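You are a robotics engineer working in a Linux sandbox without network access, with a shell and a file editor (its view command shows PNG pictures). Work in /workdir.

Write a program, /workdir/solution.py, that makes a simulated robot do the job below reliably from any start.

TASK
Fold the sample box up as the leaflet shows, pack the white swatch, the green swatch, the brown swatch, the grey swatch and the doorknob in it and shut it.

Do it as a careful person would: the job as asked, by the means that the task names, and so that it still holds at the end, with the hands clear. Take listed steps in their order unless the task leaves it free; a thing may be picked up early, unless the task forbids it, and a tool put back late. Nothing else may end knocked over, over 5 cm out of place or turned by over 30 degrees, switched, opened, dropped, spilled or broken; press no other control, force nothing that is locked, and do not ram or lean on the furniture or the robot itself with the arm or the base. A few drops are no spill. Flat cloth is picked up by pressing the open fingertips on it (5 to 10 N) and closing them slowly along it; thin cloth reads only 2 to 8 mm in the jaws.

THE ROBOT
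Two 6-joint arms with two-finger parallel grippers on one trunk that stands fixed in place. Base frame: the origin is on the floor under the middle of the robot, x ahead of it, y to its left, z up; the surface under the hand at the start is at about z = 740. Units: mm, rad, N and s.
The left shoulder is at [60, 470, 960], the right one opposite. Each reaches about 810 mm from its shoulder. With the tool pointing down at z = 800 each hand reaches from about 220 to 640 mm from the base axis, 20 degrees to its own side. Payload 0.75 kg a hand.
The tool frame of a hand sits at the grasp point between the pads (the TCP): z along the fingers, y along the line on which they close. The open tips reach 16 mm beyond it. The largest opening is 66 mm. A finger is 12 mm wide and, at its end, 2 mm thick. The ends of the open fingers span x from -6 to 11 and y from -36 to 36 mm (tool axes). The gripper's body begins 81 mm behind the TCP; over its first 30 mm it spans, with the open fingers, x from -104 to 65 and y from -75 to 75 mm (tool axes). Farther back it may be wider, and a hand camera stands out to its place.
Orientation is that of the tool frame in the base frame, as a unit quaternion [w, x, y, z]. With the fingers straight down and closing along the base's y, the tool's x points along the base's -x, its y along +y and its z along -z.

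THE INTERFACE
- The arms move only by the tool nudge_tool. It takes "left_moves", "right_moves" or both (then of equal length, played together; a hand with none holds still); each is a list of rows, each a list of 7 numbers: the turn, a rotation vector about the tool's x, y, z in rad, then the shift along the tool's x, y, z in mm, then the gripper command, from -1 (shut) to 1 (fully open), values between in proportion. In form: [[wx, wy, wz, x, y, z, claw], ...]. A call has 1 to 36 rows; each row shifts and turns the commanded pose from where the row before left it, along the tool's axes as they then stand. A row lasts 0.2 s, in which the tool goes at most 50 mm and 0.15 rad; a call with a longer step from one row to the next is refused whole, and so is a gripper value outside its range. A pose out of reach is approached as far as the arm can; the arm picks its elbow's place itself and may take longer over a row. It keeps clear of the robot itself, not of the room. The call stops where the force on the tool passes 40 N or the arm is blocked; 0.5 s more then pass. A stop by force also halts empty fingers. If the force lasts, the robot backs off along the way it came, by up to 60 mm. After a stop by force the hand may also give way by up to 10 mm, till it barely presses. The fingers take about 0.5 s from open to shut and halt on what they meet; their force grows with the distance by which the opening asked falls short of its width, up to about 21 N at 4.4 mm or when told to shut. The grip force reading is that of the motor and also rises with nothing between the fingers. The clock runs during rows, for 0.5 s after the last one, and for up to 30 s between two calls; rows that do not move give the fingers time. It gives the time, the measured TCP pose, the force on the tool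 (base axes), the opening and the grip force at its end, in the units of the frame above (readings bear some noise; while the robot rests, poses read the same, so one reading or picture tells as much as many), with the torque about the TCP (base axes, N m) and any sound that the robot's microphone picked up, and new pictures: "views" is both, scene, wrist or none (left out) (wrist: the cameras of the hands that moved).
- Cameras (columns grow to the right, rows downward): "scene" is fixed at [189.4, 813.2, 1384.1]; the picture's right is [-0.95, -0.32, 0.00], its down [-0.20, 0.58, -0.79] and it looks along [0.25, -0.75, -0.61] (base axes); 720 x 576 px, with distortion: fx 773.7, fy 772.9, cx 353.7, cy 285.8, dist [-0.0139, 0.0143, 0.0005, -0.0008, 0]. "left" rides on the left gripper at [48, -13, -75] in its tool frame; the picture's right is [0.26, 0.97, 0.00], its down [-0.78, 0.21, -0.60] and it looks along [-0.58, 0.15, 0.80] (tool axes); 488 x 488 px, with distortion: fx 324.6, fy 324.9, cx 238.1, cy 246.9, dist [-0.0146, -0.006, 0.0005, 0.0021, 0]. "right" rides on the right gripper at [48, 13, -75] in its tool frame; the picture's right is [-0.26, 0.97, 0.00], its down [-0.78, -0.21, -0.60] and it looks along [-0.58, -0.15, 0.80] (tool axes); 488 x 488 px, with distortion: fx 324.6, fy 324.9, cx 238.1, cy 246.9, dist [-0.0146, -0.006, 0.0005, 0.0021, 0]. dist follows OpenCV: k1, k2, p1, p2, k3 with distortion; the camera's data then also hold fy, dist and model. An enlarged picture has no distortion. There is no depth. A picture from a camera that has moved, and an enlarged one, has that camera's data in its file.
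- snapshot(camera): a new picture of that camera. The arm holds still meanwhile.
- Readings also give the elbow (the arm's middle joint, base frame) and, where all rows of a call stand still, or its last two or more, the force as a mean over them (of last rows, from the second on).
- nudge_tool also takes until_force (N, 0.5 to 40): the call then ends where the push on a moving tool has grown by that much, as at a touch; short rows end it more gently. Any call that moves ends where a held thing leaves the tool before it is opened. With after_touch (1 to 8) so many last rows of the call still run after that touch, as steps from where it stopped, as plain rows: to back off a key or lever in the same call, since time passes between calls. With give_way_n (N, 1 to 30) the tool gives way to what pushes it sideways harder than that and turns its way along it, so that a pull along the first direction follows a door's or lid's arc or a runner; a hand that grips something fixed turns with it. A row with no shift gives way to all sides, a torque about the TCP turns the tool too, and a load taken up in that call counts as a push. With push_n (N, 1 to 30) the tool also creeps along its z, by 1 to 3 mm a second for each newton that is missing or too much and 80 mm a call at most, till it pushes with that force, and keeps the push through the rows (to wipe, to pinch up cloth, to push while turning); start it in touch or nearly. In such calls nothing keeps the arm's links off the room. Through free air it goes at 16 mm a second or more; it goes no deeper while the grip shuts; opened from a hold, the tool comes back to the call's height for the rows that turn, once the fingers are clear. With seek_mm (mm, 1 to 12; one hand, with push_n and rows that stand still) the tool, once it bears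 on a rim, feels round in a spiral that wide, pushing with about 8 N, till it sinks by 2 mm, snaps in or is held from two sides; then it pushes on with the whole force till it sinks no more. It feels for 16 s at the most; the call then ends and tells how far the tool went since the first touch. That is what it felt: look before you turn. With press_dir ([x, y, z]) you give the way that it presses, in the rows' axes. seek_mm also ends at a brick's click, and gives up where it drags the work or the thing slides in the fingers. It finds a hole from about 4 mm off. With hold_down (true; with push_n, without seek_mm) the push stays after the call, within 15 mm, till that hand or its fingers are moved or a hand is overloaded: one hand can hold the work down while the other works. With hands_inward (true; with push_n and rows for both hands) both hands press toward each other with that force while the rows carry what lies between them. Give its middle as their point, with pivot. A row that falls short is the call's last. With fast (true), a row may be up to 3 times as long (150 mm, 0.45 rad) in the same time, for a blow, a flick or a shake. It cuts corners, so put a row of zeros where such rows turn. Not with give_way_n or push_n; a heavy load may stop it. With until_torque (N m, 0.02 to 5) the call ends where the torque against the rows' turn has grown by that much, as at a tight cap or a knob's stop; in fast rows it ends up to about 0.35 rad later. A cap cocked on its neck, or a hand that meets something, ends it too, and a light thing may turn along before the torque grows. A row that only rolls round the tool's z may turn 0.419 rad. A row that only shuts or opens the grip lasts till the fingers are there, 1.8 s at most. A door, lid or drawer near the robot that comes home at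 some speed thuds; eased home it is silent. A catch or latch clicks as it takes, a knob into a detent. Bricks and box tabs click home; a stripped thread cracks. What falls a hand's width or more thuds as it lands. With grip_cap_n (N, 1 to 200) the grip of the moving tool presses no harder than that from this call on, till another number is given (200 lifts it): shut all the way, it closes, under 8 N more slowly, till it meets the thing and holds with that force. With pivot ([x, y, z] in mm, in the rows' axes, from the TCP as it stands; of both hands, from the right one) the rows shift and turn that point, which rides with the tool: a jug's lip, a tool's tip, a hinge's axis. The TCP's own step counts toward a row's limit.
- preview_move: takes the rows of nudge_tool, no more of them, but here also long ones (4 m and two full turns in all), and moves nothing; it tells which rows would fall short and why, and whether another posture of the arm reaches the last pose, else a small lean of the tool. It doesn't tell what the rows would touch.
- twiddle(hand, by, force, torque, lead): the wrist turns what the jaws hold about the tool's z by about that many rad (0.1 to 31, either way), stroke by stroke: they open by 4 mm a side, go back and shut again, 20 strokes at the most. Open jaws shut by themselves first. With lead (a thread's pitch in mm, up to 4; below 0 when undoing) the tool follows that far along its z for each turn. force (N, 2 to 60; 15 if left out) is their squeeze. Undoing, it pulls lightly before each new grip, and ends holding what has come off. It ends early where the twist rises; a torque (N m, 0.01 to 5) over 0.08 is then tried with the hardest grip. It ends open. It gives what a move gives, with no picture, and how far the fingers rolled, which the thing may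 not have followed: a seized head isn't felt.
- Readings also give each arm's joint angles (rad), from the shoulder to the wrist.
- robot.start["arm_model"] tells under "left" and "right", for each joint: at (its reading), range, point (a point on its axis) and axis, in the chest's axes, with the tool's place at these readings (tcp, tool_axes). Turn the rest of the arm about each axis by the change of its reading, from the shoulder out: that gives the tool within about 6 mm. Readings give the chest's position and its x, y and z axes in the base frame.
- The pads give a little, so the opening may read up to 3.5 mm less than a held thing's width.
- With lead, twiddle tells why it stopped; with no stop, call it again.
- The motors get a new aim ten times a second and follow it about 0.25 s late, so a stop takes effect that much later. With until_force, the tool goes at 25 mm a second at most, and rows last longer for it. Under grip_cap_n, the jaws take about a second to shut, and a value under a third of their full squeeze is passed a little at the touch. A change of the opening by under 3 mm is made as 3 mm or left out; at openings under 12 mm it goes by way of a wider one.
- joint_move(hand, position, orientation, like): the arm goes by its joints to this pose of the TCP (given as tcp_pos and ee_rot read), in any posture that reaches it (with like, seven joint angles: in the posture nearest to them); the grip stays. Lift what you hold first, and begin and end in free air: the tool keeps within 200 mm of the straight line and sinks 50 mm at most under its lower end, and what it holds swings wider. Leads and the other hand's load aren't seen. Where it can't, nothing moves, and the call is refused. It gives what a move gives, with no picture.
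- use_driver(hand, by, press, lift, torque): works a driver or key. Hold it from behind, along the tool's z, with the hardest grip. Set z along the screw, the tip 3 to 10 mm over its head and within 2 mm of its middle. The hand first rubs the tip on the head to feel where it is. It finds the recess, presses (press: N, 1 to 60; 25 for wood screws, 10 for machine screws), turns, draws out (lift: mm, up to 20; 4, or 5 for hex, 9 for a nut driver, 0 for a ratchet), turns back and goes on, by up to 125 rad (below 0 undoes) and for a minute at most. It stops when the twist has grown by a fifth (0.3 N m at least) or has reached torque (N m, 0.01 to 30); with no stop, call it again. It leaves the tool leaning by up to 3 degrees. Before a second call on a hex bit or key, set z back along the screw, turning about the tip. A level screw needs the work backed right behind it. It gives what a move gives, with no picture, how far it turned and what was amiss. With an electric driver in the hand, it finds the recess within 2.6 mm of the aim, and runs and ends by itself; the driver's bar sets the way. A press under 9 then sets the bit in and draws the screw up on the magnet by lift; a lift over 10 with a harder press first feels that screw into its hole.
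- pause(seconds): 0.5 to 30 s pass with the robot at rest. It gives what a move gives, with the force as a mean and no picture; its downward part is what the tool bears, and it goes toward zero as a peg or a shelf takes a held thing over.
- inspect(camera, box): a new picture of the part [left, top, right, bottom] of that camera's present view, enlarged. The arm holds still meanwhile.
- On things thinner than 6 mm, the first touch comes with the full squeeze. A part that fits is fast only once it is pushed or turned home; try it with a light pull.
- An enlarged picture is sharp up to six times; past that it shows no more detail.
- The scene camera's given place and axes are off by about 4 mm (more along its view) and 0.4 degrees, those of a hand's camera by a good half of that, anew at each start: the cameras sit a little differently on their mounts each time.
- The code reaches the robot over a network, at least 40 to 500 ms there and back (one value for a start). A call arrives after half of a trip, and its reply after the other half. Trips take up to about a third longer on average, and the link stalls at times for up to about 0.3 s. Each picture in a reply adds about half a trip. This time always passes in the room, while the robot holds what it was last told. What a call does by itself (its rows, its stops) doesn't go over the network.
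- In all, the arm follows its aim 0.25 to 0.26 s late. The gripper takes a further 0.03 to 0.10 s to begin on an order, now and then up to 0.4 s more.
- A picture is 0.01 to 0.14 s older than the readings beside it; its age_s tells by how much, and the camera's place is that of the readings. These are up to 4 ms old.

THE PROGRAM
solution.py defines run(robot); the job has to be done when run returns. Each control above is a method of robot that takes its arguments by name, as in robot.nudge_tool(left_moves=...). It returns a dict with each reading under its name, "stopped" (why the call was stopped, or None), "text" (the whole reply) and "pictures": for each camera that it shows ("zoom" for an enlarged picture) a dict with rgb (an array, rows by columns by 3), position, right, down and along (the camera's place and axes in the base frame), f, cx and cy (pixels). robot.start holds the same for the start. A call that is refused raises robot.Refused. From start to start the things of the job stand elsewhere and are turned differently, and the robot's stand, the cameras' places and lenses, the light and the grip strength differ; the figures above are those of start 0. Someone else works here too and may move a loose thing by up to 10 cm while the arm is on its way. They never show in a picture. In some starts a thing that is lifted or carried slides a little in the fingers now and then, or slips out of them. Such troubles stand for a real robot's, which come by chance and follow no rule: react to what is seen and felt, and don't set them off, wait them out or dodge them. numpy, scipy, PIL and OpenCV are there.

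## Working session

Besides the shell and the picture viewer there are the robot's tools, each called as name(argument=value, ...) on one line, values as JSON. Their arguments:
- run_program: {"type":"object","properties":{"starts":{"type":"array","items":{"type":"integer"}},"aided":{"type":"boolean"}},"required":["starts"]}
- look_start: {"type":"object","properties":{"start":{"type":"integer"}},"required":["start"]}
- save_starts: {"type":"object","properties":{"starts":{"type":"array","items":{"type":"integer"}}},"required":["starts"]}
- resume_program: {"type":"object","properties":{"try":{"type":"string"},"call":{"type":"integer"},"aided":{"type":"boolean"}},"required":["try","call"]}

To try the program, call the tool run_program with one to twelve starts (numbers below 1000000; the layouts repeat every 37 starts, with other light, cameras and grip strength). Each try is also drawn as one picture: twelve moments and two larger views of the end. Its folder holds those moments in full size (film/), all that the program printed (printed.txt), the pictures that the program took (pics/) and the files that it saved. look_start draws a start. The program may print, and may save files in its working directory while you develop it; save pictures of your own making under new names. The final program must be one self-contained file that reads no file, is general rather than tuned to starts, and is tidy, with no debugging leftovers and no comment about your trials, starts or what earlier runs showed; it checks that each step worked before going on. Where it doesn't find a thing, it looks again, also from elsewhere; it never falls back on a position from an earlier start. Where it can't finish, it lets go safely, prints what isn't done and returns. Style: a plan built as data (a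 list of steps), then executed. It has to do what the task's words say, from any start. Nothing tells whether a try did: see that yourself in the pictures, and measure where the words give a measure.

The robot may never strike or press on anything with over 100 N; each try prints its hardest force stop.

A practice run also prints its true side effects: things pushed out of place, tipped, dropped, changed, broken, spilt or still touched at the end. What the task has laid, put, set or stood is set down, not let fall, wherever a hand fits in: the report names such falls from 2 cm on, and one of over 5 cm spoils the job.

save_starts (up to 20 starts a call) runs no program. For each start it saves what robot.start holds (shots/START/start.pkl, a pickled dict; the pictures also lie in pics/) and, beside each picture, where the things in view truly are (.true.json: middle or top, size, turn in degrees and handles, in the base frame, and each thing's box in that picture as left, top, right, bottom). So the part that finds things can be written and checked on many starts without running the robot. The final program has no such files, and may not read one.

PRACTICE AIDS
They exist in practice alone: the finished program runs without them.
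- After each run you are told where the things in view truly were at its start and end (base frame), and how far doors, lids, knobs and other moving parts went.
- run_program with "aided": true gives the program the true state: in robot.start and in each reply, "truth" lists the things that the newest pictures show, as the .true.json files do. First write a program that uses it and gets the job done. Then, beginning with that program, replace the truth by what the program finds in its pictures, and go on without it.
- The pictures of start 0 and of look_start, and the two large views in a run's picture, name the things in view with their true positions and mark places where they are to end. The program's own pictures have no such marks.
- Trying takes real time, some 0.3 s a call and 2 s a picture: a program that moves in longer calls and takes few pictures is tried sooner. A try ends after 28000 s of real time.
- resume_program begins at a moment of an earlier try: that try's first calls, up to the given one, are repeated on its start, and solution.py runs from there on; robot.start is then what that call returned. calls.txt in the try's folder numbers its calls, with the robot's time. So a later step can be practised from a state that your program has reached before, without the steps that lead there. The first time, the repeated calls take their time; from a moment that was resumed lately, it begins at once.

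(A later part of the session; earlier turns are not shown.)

```bash
cd /workdir && cat rig.py boxm.py dev.py
```

```text
from vis import *
from scipy.optimize import least_squares
D=np.pi/180
QMID={h:np.array([-.9*SIGN[h][0]*-1*-1,.4,1.6,0,1.1,0]) for h in SIGN}
QMID={'left':np.array([-.9,.4,1.6,0,1.1,0]),'right':np.array([.9,.4,1.6,0,1.1,0])}
SIG=np.r_[np.array([2,1.2,1.2,4,2,4])*D,[.004]*6,[1.]*3,[.2*D]*3,[1.3]*3]
LOCAL=np.array([.09,.09,.14,.18,.16,.2])*D
def small(x): return pose(rv(x[:3]),x[3:6])
def delta(T): return np.r_[lg(T[:3,:3]),T[:3,3]]
def flat(b): return pose(rz(b[2]),[b[0],b[1],TABLE])
def servo(h,q):
    T,p,a=chain(h,q); u=unit(p[2]-p[1]); f=unit(p[3]-p[2]); n=np.cross(a[1],u); fx=np.cross(a[4],f); z,x=T[:3,2],T[:3,0]
    t=lambda v,j:v[0]*a[j][1]-v[1]*a[j][0]
    sag=np.array([0,t(-1.155*u-.294*n-.413*f-.076*fx-.2*z-.037*x,1),t(-.255*f+.216*fx-.071*z+.196*x,2),t(-.424*z+.06*x,3),t(-.084*z-.039*x,4),t(-.257*x,5)])
    return sag*D,np.array([0,1.188*(t(.5*u+.3*f,1)-.6),0,0,0,0])*D
KP=np.array([110,280,300,80,80,20.])*1000
class W:
    def __init__(s,T,grip=None,force=(0,0,0),step=None,rows=1): s.T,s.grip,s.force,s.step,s.rows=T,grip,np.array(force,float),step,rows
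class Arm:
    def __init__(s,h,r):
        s.h=h; s.x=np.zeros(21); s.grip=1.; s.play=np.array([.29,.79,.46,.14,.11,.31])*D; s.bias=np.zeros(6)
        s.P=np.diag(np.r_[[3.]*3,[.4*D]*3,np.array([.05,.08,.06,.04,.03,.06])*D,LOCAL]**2)
        s.q=joints(r,h); s.cmd=fk(h,s.q+servo(h,s.q)[0]); s.want=s.q.copy(); s.at=s.q.copy(); s.force=np.zeros(3); s.lead=np.zeros(6); s.sent=s.q.copy(); s.mount=inv(read(r,h))@campose(r['pictures'][h])
    def learn(s,before,free):
        keep=np.exp(-np.linalg.norm(s.q-before)/.7); F=np.r_[np.ones(12),[keep]*6]
        s.bias*=keep; s.P=s.P*np.outer(F,F)+np.diag(np.r_[np.array([.3]*3+[.04*D]*3)**2*(1-keep),np.zeros(6),LOCAL**2*(1-keep**2)])
        ok=(np.abs(s.lead)>.99)&((s.q-before)*s.lead>.25*D)
        if not free or not ok.any(): return
        c=np.array([380,0,850.]); sag,extra=servo(s.h,s.q); X=np.block([[np.eye(3),-np.cross(np.eye(3),s.cmd[:3,3]-c).T*-1],[np.zeros((3,3)),np.eye(3)]])
        X[:3,3:]=np.cross(np.eye(3),s.cmd[:3,3]-c).T
        H=np.c_[-np.linalg.pinv(jac(s.h,s.q)*np.r_[1,1,1,200,200,200][:,None],1e-2)@(X*np.r_[1,1,1,200,200,200][:,None]),np.diag(s.lead),np.eye(6)][ok]
        e=(s.sent-s.q-sag-(s.play+extra)*s.lead-s.bias)[ok]
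        K=s.P@H.T@np.linalg.inv(H@s.P@H.T+np.eye(ok.sum())*(.08*D)**2); d=K@e; s.P=s.P-K@H@s.P
        s.cmd=pose(rv(d[3:6]),c+d[:3]-rv(d[3:6])@c)@s.cmd; s.play=s.play+d[6:12]; s.bias=s.bias+d[12:]
    def true(s,q=None,x=None):
        q=s.q if q is None else q; x=s.x if x is None else x
        T=fk(s.h,q+x[:6]+x[6:12]*(q-QMID[s.h])); T[:3,3]+=x[12:15]; return T
    def cam(s,q=None,x=None):
        return s.true(q,x)@s.mount@small((s.x if x is None else x)[15:])
    def motor(s,T,near):
        q=ik(s.h,pose(T[:3,:3],T[:3,3]-s.x[12:15]),near+s.x[:6])
        if q is None: raise ValueError(f'{s.h} out of reach {T[:3,3].round()}')
        q=(q-s.x[:6]+s.x[6:12]*QMID[s.h])/(1+s.x[6:12])
        if (q<QMIN+.01).any() or (q>QMAX-.01).any(): raise ValueError(f'{s.h} joint limit {(q/D).round()}')
        return q
    def aimed(s): return s.true(s.want)
    def goal(s): return s.true(s.at)
    def row(s,q,g,force):
        s.at=q; s.force=force; J=jac(s.h,q); q=q+(J[:3].T@force+J[3:].T@np.cross(fk(s.h,q)[:3,2]*15.5,force))/KP
        s.lead=np.clip(s.lead+(q-s.want)/(.04*D),-1,1); s.want=q; s.grip=g; sag,extra=servo(s.h,q)
        s.sent=q+sag+(s.play+extra)*s.lead*np.interp(np.linalg.norm(force),[5,18],[1,.5])+s.bias
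        T=fk(s.h,s.sent); d=delta(inv(s.cmd)@T); s.cmd=T
        return [*map(float,d),float(g)]
def split(x):
    m=int(max(np.linalg.norm(x[:3])/.145,np.linalg.norm(x[3:6])/48))+1; P=[lerp(np.eye(4),small(np.array(x[:6])),t) for t in np.arange(m+1)/m]
    return [[*map(float,delta(inv(A)@B)),x[6]] for A,B in zip(P,P[1:])]
class Rig:
    def __init__(s,robot):
        s.robot=robot; s.r=robot.start; s.arm={h:Arm(h,s.r) for h in SIGN}; s.obs=[]; s.boxes=[]; s.fixed=[]
    def take(s,r):
        s.r=r
        for h,a in s.arm.items():
            if h+'_tcp_pos' in r:
                q=joints(r,h); T=read(r,h); J=jac(h,q); e=np.r_[T[:3,3]-fk(h,q)[:3,3],lg(T[:3,:3]@fk(h,q)[:3,:3].T)]
                W=np.diag([1/.08]*3+[1/.0012]*3); A=np.vstack([W@J,np.eye(6)/.0012])
                a.q=q+np.linalg.lstsq(A,np.r_[W@e,np.zeros(6)],rcond=None)[0]
        return r
    def move(s,step=30,views=None,hold=1,free=False,opt={},**paths):
        paths={h:[w if isinstance(w,W) else W(w) for w in (p if isinstance(p,list) else [p])] for h,p in paths.items()}
        seq={h:[] for h in paths}; last={h:W(s.arm[h].goal(),s.arm[h].grip,s.arm[h].force) for h in paths}
        for k in range(max(map(len,paths.values()))):
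            nxt={}; n=1
            for h,p in paths.items():
                w=p[min(k,len(p)-1)]; nxt[h]=W(last[h].T if w.T is None else w.T,last[h].grip if w.grip is None else w.grip,w.force); st=w.step or step
                d=delta(inv(last[h].T)@nxt[h].T); n=max(n,w.rows,int(np.ceil(max(np.linalg.norm(d[3:])/st,np.linalg.norm(d[:3])/min(.115,st*.01)))))
            for h in paths:
                A,B=last[h],nxt[h]
                seq[h]+=[W(lerp(A.T,B.T,t),A.grip+(B.grip-A.grip)*t,A.force+(B.force-A.force)*t) for t in np.arange(1,n+1)/n]
            last=nxt
        rows={}
        for h in paths:
            a=s.arm[h]; rows[h]=[]; q=a.at
            for w in seq[h]+seq[h][-1:]*hold: q=a.motor(w.T,q); rows[h].append((q,w.grip,w.force))
        n=len(rows[h]); before={h:s.arm[h].q.copy() for h in paths}
        for h in paths:
            a=s.arm[h]; e=a.want-a.q; a.lead=np.clip(a.lead+np.where(np.abs(e)>.1*D,e,0)/(.04*D),-1,1)
        k=0
        while k<n:
            out={h:[] for h in paths}; idx=[]
            while k<n and len(idx)<=33:
                R={h:s.arm[h].row(*rows[h][k]) for h in paths}
                m=max(int(max(np.linalg.norm(x[:3])/.145,np.linalg.norm(x[3:6])/48))+1 for x in R.values()); idx+=[k]*m; k+=1
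                for h,x in R.items():
                    P=[lerp(np.eye(4),small(np.array(x[:6])),t) for t in np.arange(m+1)/m]; out[h]+=[[*map(float,delta(inv(A)@B)),x[6]] for A,B in zip(P,P[1:])]
            still={h:a.q.copy() for h,a in s.arm.items() if h not in paths}
            r=s.take(s.robot.nudge_tool(**{h+'_moves':out[h] for h in paths},**({'views':views} if views and k>=n else {}),**opt))
            if r['stopped']:
                print('STOP',r['stopped'][:60]); k=min(idx[min(int(r['stopped'].split('row ')[1].split()[0]),len(idx))-1],n-1)
                for h,a in s.arm.items():
                    sag,extra=servo(h,a.q); play=np.abs(a.play+extra)
                    a.cmd=fk(h,still[h] if h in still else np.clip(rows[h][max(k-1,0)][0],a.q+sag-play,a.q+sag+play)); a.want=a.q.copy(); a.lead[:]=0
                    a.P[:6,:6]+=np.diag([4.]*3+[.6*D]*3)**2
                    if h in still: s.take(s.robot.nudge_tool(**{h+'_moves':split(a.row(a.at,a.grip,a.force))}))
                    else: a.at=a.q.copy(); a.force=np.zeros(3)
                if 'left the tool' not in r['stopped']: s.r=r; return r
        for h in paths:
            if np.linalg.norm((s.arm[h].goal()-s.arm[h].true())[:3,3])>20: raise RuntimeError('short: %s %s'%(h,(s.arm[h].goal()-s.arm[h].true())[:3,3]))
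            s.arm[h].learn(before[h],free)
        return r
    def press(s,h,force,**kw):
        a=s.arm[h]; a.at=a.q.copy(); return s.move(**{h:W(None,None,force,rows=3)},**kw)
    def observe(s,h,p,k=-1,wide=False):
        a=s.arm[h]; f=fit_cam(p,a.cam(),flat(s.boxes[k]))
        if f is None or f['rms']>.5 or f['n']<40: print('bad view',h,f and (f['n'],f['rms'])); return None
        cov=np.linalg.inv(f['H']/.6**2+np.diag([1/.05**2]*3+[1/15.**2]*3))+np.diag([(.05*D)**2]*3+[.3**2]*3)
        s.obs.append((h,a.q.copy(),k%len(s.boxes),inv(flat(s.boxes[k]))@f['C'],np.linalg.cholesky(np.linalg.inv(cov)).T))
        s.solve(); return f
    def relocate(s,h,p):
        s.boxes.append(s.boxes[-1].copy()); return s.observe(h,p)
    def solve(s):
        def res(x):
            X={'left':x[:21],'right':x[21:42]}; B=x[42:].reshape(-1,3)
            return np.concatenate([W@delta(inv(flat(B[k])@Z)@s.arm[h].cam(q,X[h])) for h,q,k,Z,W in s.obs]+[x[:21]/SIG,x[21:42]/SIG]+[(B[k]-b)/sg for k,(b,sg) in enumerate(s.fixed)])
        r=least_squares(res,np.r_[s.arm['left'].x,s.arm['right'].x,np.ravel(s.boxes)],method='lm',x_scale=np.r_[SIG,SIG,[1,1,.01]*len(s.boxes)],xtol=1e-4,ftol=1e-4)
        s.arm['left'].x=r.x[:21]; s.arm['right'].x=r.x[21:42]; s.boxes=list(r.x[42:].reshape(-1,3)); s.cost=2*r.cost
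def truth_box(tr):
    T={t['name']:t for t in tr}; b=T['sample box']; a=(b['yaw']%360-180)*D
    if 'sample box inner wall' in T and 'sample box lid' in T and abs(T['sample box back wall']['now'])<2 and abs(T['sample box front wall']['now'])<2:
        d=np.array(T['sample box inner wall']['centre'])-np.array(T['sample box lid']['centre']); a=np.arctan2(d[1],d[0])-np.pi/2
    return np.array([*b['centre'][:2],a])
SHORT={'right side':'nS','left side':'fS','right front ear':'nFE','left front ear':'fFE','right back ear':'nBE','left back ear':'fBE','front wall':'F','wall top':'T','inner wall':'I','back wall':'B','lid':'L','right lid wing':'nW','left lid wing':'fW','lid flap':'LF'}
def brief(r):
    o=[]
    for t in r.get('truth',[]):
        n=t['name']
        if n=='sample box': o.insert(0,'box%s y%.0f t%s'%([int(v) for v in t['centre']],t['yaw']%360-180,t['tilt']))
        elif 'now' in t and abs(t['now'])>.4: o.append('%s=%.0f'%(SHORT.get(n[11:],n),t['now']))
    return ' '.join(o)
DOWN=np.array([0,0,-1.])
def home(h): return pose(aim(DOWN,[-1,0,0]),[300,330 if h=='left' else -330,980])
def calibrate(g):
    b=truth_box(g.robot.start['truth']); g.boxes=[b]; g.fixed=[(b,np.array([.5,.5,.2*D]))]; B=flat(b)
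    g.move(left=home('left'),right=home('right'),step=36,free=True)
    for h,sg,v0 in (('left',1,60),('right',-1,-170)):
        for p,look in [((-90,sg*130,230),(0,0,0)),((-120,sg*10,180),(0,0,0)),((0,sg*130,170),(-20,sg*10,0)),((-70,sg*80,130),(-50,sg*20,0))]:
            p=tf(B,np.add(p,[0,v0,0])); look=tf(B,np.add(look,[0,v0,0])); rad=unit((p-SHOULDER[h])*[1,1,0])
            T=pose(aim(DOWN+.2*rad,p-look),p)
            r=g.move(step=36,views='wrist',free=True,**{h:T}); g.observe(h,r['pictures'][h])
        g.move(step=36,free=True,**{h:home(h)})
    for h,a in g.arm.items(): print(h,(a.x[:6]/D).round(1),a.x[18:].round(1),(a.play/D).round(2))
    print('cost',round(g.cost,1))
def tip(R,p,off=(0,0,15.5)): return pose(R,np.asarray(p,float)-R@np.asarray(off,float))
from rig import *
def _m(poly,su,sv=1): return np.array(poly,float)*[su,sv]
def _sym(half): h=np.array(half,float); return np.vstack([h,h[::-1]*[-1,1]])
# name: parent, outward direction, hinge offset along it, outline in the flat blank
PANELS={'floor':(None,None,0,_sym([(106.5,91.5),(106.5,-91.5)])),
 'front':('floor',(0,1),91.5,_sym([(107.5,142.7),(107.5,91.5)])),
 'top':('front',(0,1),142.7,_sym([(103.8,149.5),(103.8,142.7)])),
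 'inner':('top',(0,1),149.5,_sym([(42,199.6),(44,202.7),(74,202.7),(76,199.6),(100.8,199.6),(103.5,149.5)])),
 'back':('floor',(0,-1),91.5,_sym([(107.5,-91.5),(107.5,-142.6)])),
 'lid':('back',(0,-1),142.6,_sym([(102,-142.6),(102,-315.3)])),
 'tuck':('lid',(0,-1),315.3,_sym([(96,-315.3),(85,-358)]))}
for n,su in (('near',-1),('far',1)):
    PANELS[n+' side']=('floor',(su,0),106.5,_m([(106.5,88.2),(157.5,88.2),(157.5,-88.2),(106.5,-88.2)],su))
    PANELS[n+' front ear']=(n+' side',(0,1),88.2,_m([(109.7,88.2),(109.7,149.3),(145.6,149.3),(155.5,129.5),(155.5,88.2)],su))
    PANELS[n+' back ear']=(n+' side',(0,-1),88.2,_m([(109.7,-88.2),(109.7,-147),(146,-147),(155.5,-127),(155.5,-88.2)],su))
    PANELS[n+' wing']=('lid',(su,0),102,_m([(102,-147),(110,-149.5),(122.7,-158.3),(135.3,-176.2),(144.5,-195),(144.5,-293),(102,-308)],su))
def hinge(n):
    """x along the crease, y out along the flat flap, z the inner face's normal"""
    _,d,o,_=PANELS[n]; y=np.array([*d,0.]); return pose(np.column_stack([np.cross(y,[0,0,1]),y,[0,0,1]]),y*o+[0,0,1.5])
HINGE={n:hinge(n) for n in PANELS if n!='floor'}
def frames(B,ang):
    F={'floor':B}
    for n,H in HINGE.items(): F[n]=F[PANELS[n][0]]@H@pose(rx(ang.get(n,0)*D))@inv(H)
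    return F
TRUE={'right side':'near side','left side':'far side','right front ear':'near front ear','left front ear':'far front ear','right back ear':'near back ear','left back ear':'far back ear','front wall':'front','wall top':'top','inner wall':'inner','back wall':'back','lid':'lid','right lid wing':'near wing','left lid wing':'far wing','lid flap':'tuck'}
def truth(tr):
    T={t['name']:t for t in tr}; b=T['sample box']; a=(b['yaw']%360-180)*D; c=np.array(b['centre'][:2],float); ang={}; best=60
    for k,n in TRUE.items():
        t=T.get('sample box '+k)
        if t:
            ang[n]=t['now']; d=np.array(t['centre'][:2])-c
            if n in('front','top','inner','back','lid','tuck') and np.hypot(*d)>best:
                best=np.hypot(*d); e=(np.arctan2(d[1],d[0])-np.pi/2-a+np.pi/2)%np.pi-np.pi/2; a2=a+np.clip(e,-.5*D,.5*D)
    return np.array([*c,a2 if best>60 else a]),ang
def balls(h,T,q,w=66):
    L=[(x,s*(w/2+y),z,r) for s in(-1,1) for x,y,z,r in[(0,2,11,5),(0,6,-3,8),(-1,11,-20,13),(-3,15,-42,19),(-4,14,-62,20)]]
    L+=[(0,y,-87,22) for y in(-55,-20,20,55)]+[(0,0,-120,36),(0,0,-160,36),(0,0,-200,42),(54,-13*SIGN[h][0]*-1,-85,16),(30,0,-100,15),(-60,0,-115,28),(-95,0,-117,28)]
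    L=np.array(L,float); p=chain(h,q)[1]
    arm=[np.r_[p[3]+(p[2]-p[3])*t,r] for t,r in((.2,48),(.4,48),(.6,35),(.8,35),(1,45))]
    return np.vstack([np.c_[tf(T,L[:,:3]),L[:,3]],arm])
def gap(A,B): return (np.linalg.norm(A[:,None,:3]-B[None,:,:3],axis=2)-A[:,None,3]-B[None,:,3]).min()
def room(A,easel=600):
    x,z,r=A[:,0],A[:,2],A[:,3]; big=r>10
    return min((np.hypot(np.maximum(x-180,0),np.maximum(z-833,0))-r).min(),(z-TABLE-r)[big].min()+8,(easel+(z-TABLE)*.3-x-r).min()+15)

def _cloud(poly):
    lo,hi=poly.min(0),poly.max(0); g=np.stack(np.meshgrid(*[np.linspace(a+.5,b-.5,int((b-a)/12)+2) for a,b in zip(lo,hi)]),-1).reshape(-1,2)
    g=g[[cv2.pointPolygonTest(poly.astype('f4'),tuple(map(float,p)),True)>-2 for p in g]]; return np.c_[g,np.full(len(g),1.5)]
CLOUD={n:_cloud(p[3]) for n,p in PANELS.items()}
def cloud(B,ang,skip=()):
    F=frames(B,ang); P=np.vstack([tf(F[n],c) for n,c in CLOUD.items() if n not in skip]); P=P[P[:,2]>TABLE+10]; return np.c_[P,np.full(len(P),1.5)]
from boxm import *
import pickle,itertools
np.set_printoptions(precision=1,suppress=True,linewidth=200)
OTHER={'left':'right','right':'left'}
def up(T,d): return pose(T[:3,:3],T[:3,3]+[0,0,d])
class Job(Rig):
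    def __init__(s,robot):
        super().__init__(robot); s.ang={}; s.calls=0; s.claim={h:None for h in SIGN}
    def take(s,r):
        s.calls+=1
        snd=[l for l in r['text'].split('\n') if l and not l.startswith(('left','right','clock','chest','stopped','stops','truth','true'))]
        if snd: print('   TEXT',[x[:100] for x in snd])
        return super().take(r)
    @property
    def B(s): return flat(s.boxes[-1])
    def sync(s):
        b,a=truth(s.r['truth']); s.boxes[-1]=b; s.ang.update(a)
    def rep(s,n,h=None,off=(0,0,15.5)):
        x='' if h is None else '%s w%.0f f%s '%(tf(inv(s.B)@s.arm[h].true(),off).round(),s.r[h+'_width'],np.round(np.array(s.r[h+'_ft_force'])@s.B[:3,:3]).astype(int))
        print(n,x+brief(s.r))
    def solve_path(s,h,Ts):
        a=s.arm[h]; qs=[]; q=None
        try:
            for T in Ts: q=a.motor(T,np.array([0,0,0,0,1.,0])+(ik(h,T) if ik(h,T) is not None else 0) if q is None else q); qs.append(q)
        except ValueError: return None
        qs=np.array(qs)
        return None if len(qs)>1 and np.abs(np.diff(qs,axis=0)).max()>2 else qs
    def best(s,h,cands,avoid=None,w=66,skip=None):
        """cands: (cost, poses, payload); picks the one that reaches with most margin and room"""
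        out=[]; card=None if skip is None else cloud(s.B,s.ang,skip)
        for cost,Ts,pay in cands:
            qs=s.solve_path(h,Ts)
            if qs is None: continue
            m=min((qs-QMIN).min(),(QMAX-qs).min(),np.abs(qs[:,4]).min()-.15,(qs[:,2].min()-.35)/2)/D
            A=np.vstack([balls(h,T,q,w) for T,q in zip(Ts,qs)]); c=room(A); o=60 if avoid is None else gap(A,avoid)
            k=gap(A,card) if card is not None and len(card) else 99
            out.append((cost+max(0,15-m)*.6+max(0,20-c)*1.+max(0,40-o)*.5+max(0,10-k)*2,(round(m),round(c),round(o),round(k)),A,pay))
        if not out: raise RuntimeError(h+' cannot reach')
        b=min(out,key=lambda t:t[0]); return b
    def travel(s,grip=None,views=None,**goals):
        paths={}
        for h,T in goals.items():
            a=s.arm[h]; q0=a.at; q1=s.solve_path(h,[T])[0]; n=max(2,int(np.abs(q1-q0).max()/.25)+1); z=min(a.goal()[2,3],T[2,3]); P=[]
            for t in np.arange(1,n+1)/n:
                X=a.true(q0+(q1-q0)*t); X[2,3]=max(X[2,3],z); P.append(W(X,grip))
            paths[h]=P
        return s.move(step=40,free=True,views=views,**paths)
    def park(s,*hs): s.travel(**{h:home(h) for h in hs})
    def land(s,h,T,force,**kw):
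        s.move(free=True,**{h:up(T,14)}); s.move(step=4,**{h:up(T,-1)}); s.press(h,[0,0,-10]); return s.press(h,[0,0,-force],**kw)
    def leave(s,h,d=90,grip=None,**kw):
        a=s.arm[h]; a.at=a.q.copy(); T=a.true(); return s.move(**{h:[W(T,None,rows=2),W(up(T,8),grip,step=5),up(T,d)]},**kw)
    def holds(s,h,spots):
        C=[]
        for k,p in enumerate(spots):
            p=tf(s.B,[*p,3]); rad=np.arctan2(*(p-SHOULDER[h])[1::-1])
            for t,da,roll in itertools.product((10,20,30,40),(-40,-20,0,20,40),(0,90,-90,150,-150)):
                R=rz(rad+da*D)@ry(np.pi-t*D)@rz(roll*D); low=np.abs(R[2,:2])@[5.5,2]; T=tip(R,p+[0,0,low])
                C.append((k*.3+t*.08+abs(roll)*.005,[up(T,70),T],T))
        return C
    def hold(s,h,spots,avoid,force=20):
        c,m,A,T=s.best(h,s.holds(h,spots),avoid,0,()); print('hold',h,m,tf(inv(s.B)@T,[0,0,15.5]))
        s.travel(grip=-1,**{h:up(T,70)}); s.land(h,T,force); s.claim[h]=A; s.rep('held',h)
    def shift(s,h,n,b,spots=(0,20,-20,40,-40)):
        th=s.ang[n]; M=flat(b)@inv(s.B); C=[]
        for (i,x),beta,sx in itertools.product(enumerate(spots),(0,10,-10,20,-20),(1,-1)):
            T=s.jaws(s.crease(n),th-90,beta,sx,rx(th*D)@[x,24,0],0); C.append((i*.3+abs(beta)*.15,[up(T,60),T,M@T,up(M@T,60)],T))
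        _,m,A,T=s.best(h,C,None,40); print('shift',m); T=inv(s.B)@T
        s.travel(grip=.3,views='wrist',**{h:up(s.B@T,60)}); s.sync(); b0=s.boxes[-1]
        s.move(step=12,free=True,**{h:s.B@T}); s.move(hold=3,opt=dict(grip_cap_n=200),**{h:W(None,-1,rows=3)}); s.rep('pinched',h)
        s.move(step=8,**{h:[up(flat(b0+(b-b0)*t)@T,1) for t in np.linspace(0,1,5)]}); s.rep('moved',h)
        s.move(views='wrist',**{h:[W(None,.3,rows=3),up(flat(b)@T,60)]}); s.sync(); s.rep('shifted')
    def side(s,h,n,spots,holdspots,upto=135):
        s.prise(h,n,51,spots)
        _,m,A,P=s.best(h,s.pushes(n,51,spots,upto)); print('push',m)
        s.hold(OTHER[h],holdspots,np.vstack([A,s.body(h)])); s.sync(); _,m,A,P=s.best(h,s.pushes(n,51,spots,upto),s.claim[OTHER[h]]); s.push(h,P,n)
    def body(s,h): a=s.arm[h]; return balls(h,a.true(),a.q,s.r[h+'_width'])
    def free(s,h): s.leave(h); s.claim[h]=None; s.park(h)
    def crease(s,n): return frames(s.B,s.ang)[PANELS[n][0]]@HINGE[n]
    def jaws(s,H,alpha,beta,sx,p,off):
        """tool pose in the crease's frame: rolled by alpha, leaning by beta; the point off (y: outward) of the tips lies at p"""
        R=rx(alpha*D)@ry(beta*D)@np.diag([sx,-sx,-1.]); return H@tip(R,p,[5.5*sx*np.sign(beta),-sx*off,15.5])
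    def stroke(s,H,k,r,th0,th1,a0=-2.6,amax=32):
        """poses and openings that carry the flap's end from th0 to th1 while the inner tip stays on the parent"""
        x,beta,sx,d=k; out=[]
        end=lambda th:(rx(th*D)@[0,r,-1.5]+[0,d,-1.5])[1:]
        E=end(th0); h=max(0,(rx(-a0*D)@[0,*E])[2])
        for th in np.linspace(th0,th1,max(2,int((th1-th0)/6)+1)):
            E=end(th); rho=np.hypot(*E); al=np.clip(np.arctan2(E[1],E[0])/D-np.arcsin(min(1,h/rho))/D,a0,amax)
            _,y,z=rx(-al*D)@[0,*E]; w=y-z*np.tan(5*D); out.append((s.jaws(H,al,beta,sx,[x,-d,1],-w/2),w,al,th))
        return out
    def prise(s,h,n,r,spots,cap=12,bias=2,press=25,d=None,seq=(28,46)):
        d=59.5-r if d is None else d
        def path(k):
            H=s.crease(n); P=[s.jaws(H,a,k[1],k[2],[k[0],-d,1.5],-w/2) for a,w in((-2.6,66),(15,66),(32,66))]
            return [up(P[0],50)]+P
        _,m,A,k=s.best(h,[(i*.3+abs(beta)*.15,path((x,beta,sx,d)),(x,beta,sx,d)) for i,x in enumerate(spots) for beta in(0,8,-8,16,-16,24,-24) for sx in(1,-1)],s.claim[OTHER[h]])
        print('prise',n,m,k); P=path(k); s.travel(grip=1,views='wrist',**{h:P[0]}); s.sync(); P=path(k); H=s.crease(n)
        s.land(h,P[1],press); f=np.array([0,0,-press]); G=lambda w:np.clip(w/33-1,-1,1); th0=s.ang.get(n,0)+(s.ang['inner'] if n=='top' else 0); a0=-2.6; arm=s.arm[h]
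        def seat():
            p=tf(inv(H)@arm.true(),[5.5*k[2]*np.sign(k[1]),k[2]*33,15.5]); return H@pose(p=[p[0]-k[0],0,p[2]-1]),-p[1]
        for i in range(3):
            m=np.array(s.r[h+'_moment'])@H[:3,0]/(press*.033); H2,d2=seat(); print('  bal %.2f d %.1f dz %.1f'%(m,d2,H2[2,3]-H[2,3]))
            if -.7<m<.05: break
            a0+=np.clip((m+.3)*.9,-.8,1); s.move(**{h:W(s.jaws(H2,a0,k[1],k[2],[k[0],-d2,1],-33),1,f,rows=2)})
        H,d=seat(); k=(*k[:3],d)
        for th1 in seq:
            S=s.stroke(H,k,r,th0,th1,a0); fb=f-H[:3,1]*bias
            s.move(hold=3,step=3,opt=dict(grip_cap_n=cap),**{h:[W(S[0][0],G(S[0][1]-10),fb,rows=2)]}); s.rep(' shut g%.0f'%s.r[h+'_finger_force'],h)
            s.move(step=4,hold=8,views='wrist',**{h:[W(T,G(w-10),fb) for T,w,al,th in S[1:]]}); s.rep(' up %.0f a%.0f w%.0f'%(th1,S[-1][2],S[-1][1]),h)
            s.move(step=5,views='wrist',**{h:[W(s.jaws(H,S[-1][2],k[1],k[2],[k[0],-d,1],-33),1,f),W(s.jaws(H,a0,k[1],k[2],[k[0],-d,1],-33),1,f,step=8)]}); s.sync(); th0=s.ang[n]+(s.ang['inner'] if n=='top' else 0); s.rep(' set',h)
        s.leave(h,60)
    def pushes(s,n,r,spots,upto,stiff=4.4,tilts=(0,-12,-24,12)):
        C=[]; H=s.crease(n); th0=s.ang[n]
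        for (i,x),beta,sx,al in itertools.product(enumerate(spots),(0,10,-10,20,-20,30,-30),(1,-1),tilts):
            P=[]; lap0=min(17,r*np.sin(th0*D)-3); a=al
            for k,th in enumerate([th0]+list(np.linspace(th0,upto,14))):
                lap=np.interp(th,[th0,85],[lap0,min(lap0,11)]); pad=min(th,85+al) if 0 else max(th,85+al)
                a=al+max(0,th-110)*.8*(al<0); pad=max(th,85+a)
                p=rx(th*D)@[0,r,-1.5]-rx(pad*D)@[0,lap,0]+[x,6*(k==0),0]
                f=H[:3,:3]@rx(th*D)@[0,0,stiff*min(th-th0,.43*th+7)/(r-lap*(th>85+a))]
                P.append(W(s.jaws(H,a,beta,sx,p,33),1,f))
            C.append((i*.3+abs(beta)*.12+al*.05,[up(P[0].T,50)]+[w.T for w in P[::2]],P))
        return C
    def push(s,h,P,n,wait=6):
        s.travel(grip=1,**{h:up(P[0].T,50)}); s.move(free=True,**{h:P[0]}); s.move(step=5,views='wrist',**{h:P[1:]}); s.rep('pushed',h)
        print('  lag',s.crease(n)[:3,:3].T@(s.arm[h].goal()-s.arm[h].true())[:3,3]); s.take(s.robot.pause(seconds=wait)); s.rep(' held')
        back=[W(w.T,1,w.force*.4) for w in P[-3:5:-2]]; T=pose(back[-1].T[:3,:3],back[-1].T[:3,3]+s.crease(n)[:3,1]*8)
        s.move(step=10,views='wrist',**{h:back+[T,W(up(T,50),step=30)]}); s.sync(); s.rep('set')
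def ear(s,h,n,upto=135,wait=5):
    H=s.crease(n); th0=s.ang.get(n,0); up_=np.sign(H[2,0]); C=[]
    for beta,sx,ph in itertools.product((0,10,-10,20,-20),(1,-1),(0,25,50)):
        P=[]
        for k,th in enumerate([th0]+list(np.linspace(th0,upto,14))):
            turn=np.clip(th,ph,upto-ph); E=H@pose(rx(th*D)); nrm=(H@pose(rx(turn*D)))[:3,2]; nrm=unit(nrm*[1,1,0])
            R=aim(DOWN,np.cross(nrm,DOWN)*sx); rad=unit((H[:3,3]-SHOULDER[h])*[1,1,0]); R=rv(np.cross(DOWN,rad)*beta*D)@R
            p=tf(E,[up_*(106.5+20),36,-1.5-7*(k==0)]); sg=-np.sign(R[:,1]@nrm)
            pad=np.array([[x,sg*y,z] for x,y,z in((6,33,15.5),(-5,33,15.5),(14,35.8,-16),(-17,35.8,-16))]); out=((pad-[0,sg*33,15.5])@R.T@E[:3,2]).max()
            P.append(W(tip(R,p-E[:3,2]*out,[0,sg*33,15.5]),1,E[:3,2]*1.2*min(th-th0,.43*th+7)/36))
        C.append((abs(beta)*.2+ph*.1,[up(P[0].T,60)]+[w.T for w in P[::2]],P))
    return C
def ear_go(s,h,n,wait=5):
    s.sync(); _,m,A,P=s.best(h,ear(s,h,n),s.claim[OTHER[h]]); print('ear',n,m)
    s.travel(grip=1,**{h:up(P[0].T,60)}); s.move(free=True,step=15,**{h:P[0]}); s.move(step=10,views='wrist',**{h:P[1:]}); s.rep('pushed',h); s.take(s.robot.pause(seconds=wait))
    back=[W(w.T,1) for w in P[-3:6:-2]]
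    s.move(step=14,views='wrist',**{h:back+[W(up(back[-1].T,60),step=30)]}); s.sync(); s.rep('set')
def play(robot,steps,resume=None):
    if resume:
        g=pickle.load(open(resume,'rb')); g.robot=robot; g.r=robot.start; first=g.step
    else: g=Job(robot); first=0
    for i in range(first,len(steps)):
        steps[i](g); g.step=i+1; rb,r=g.robot,g.r; g.robot=g.r=None
        pickle.dump(g,open(f'st{i+1}.pkl','wb')); g.robot,g.r=rb,r; print(f'== step {i+1} done, call {g.calls}')
```

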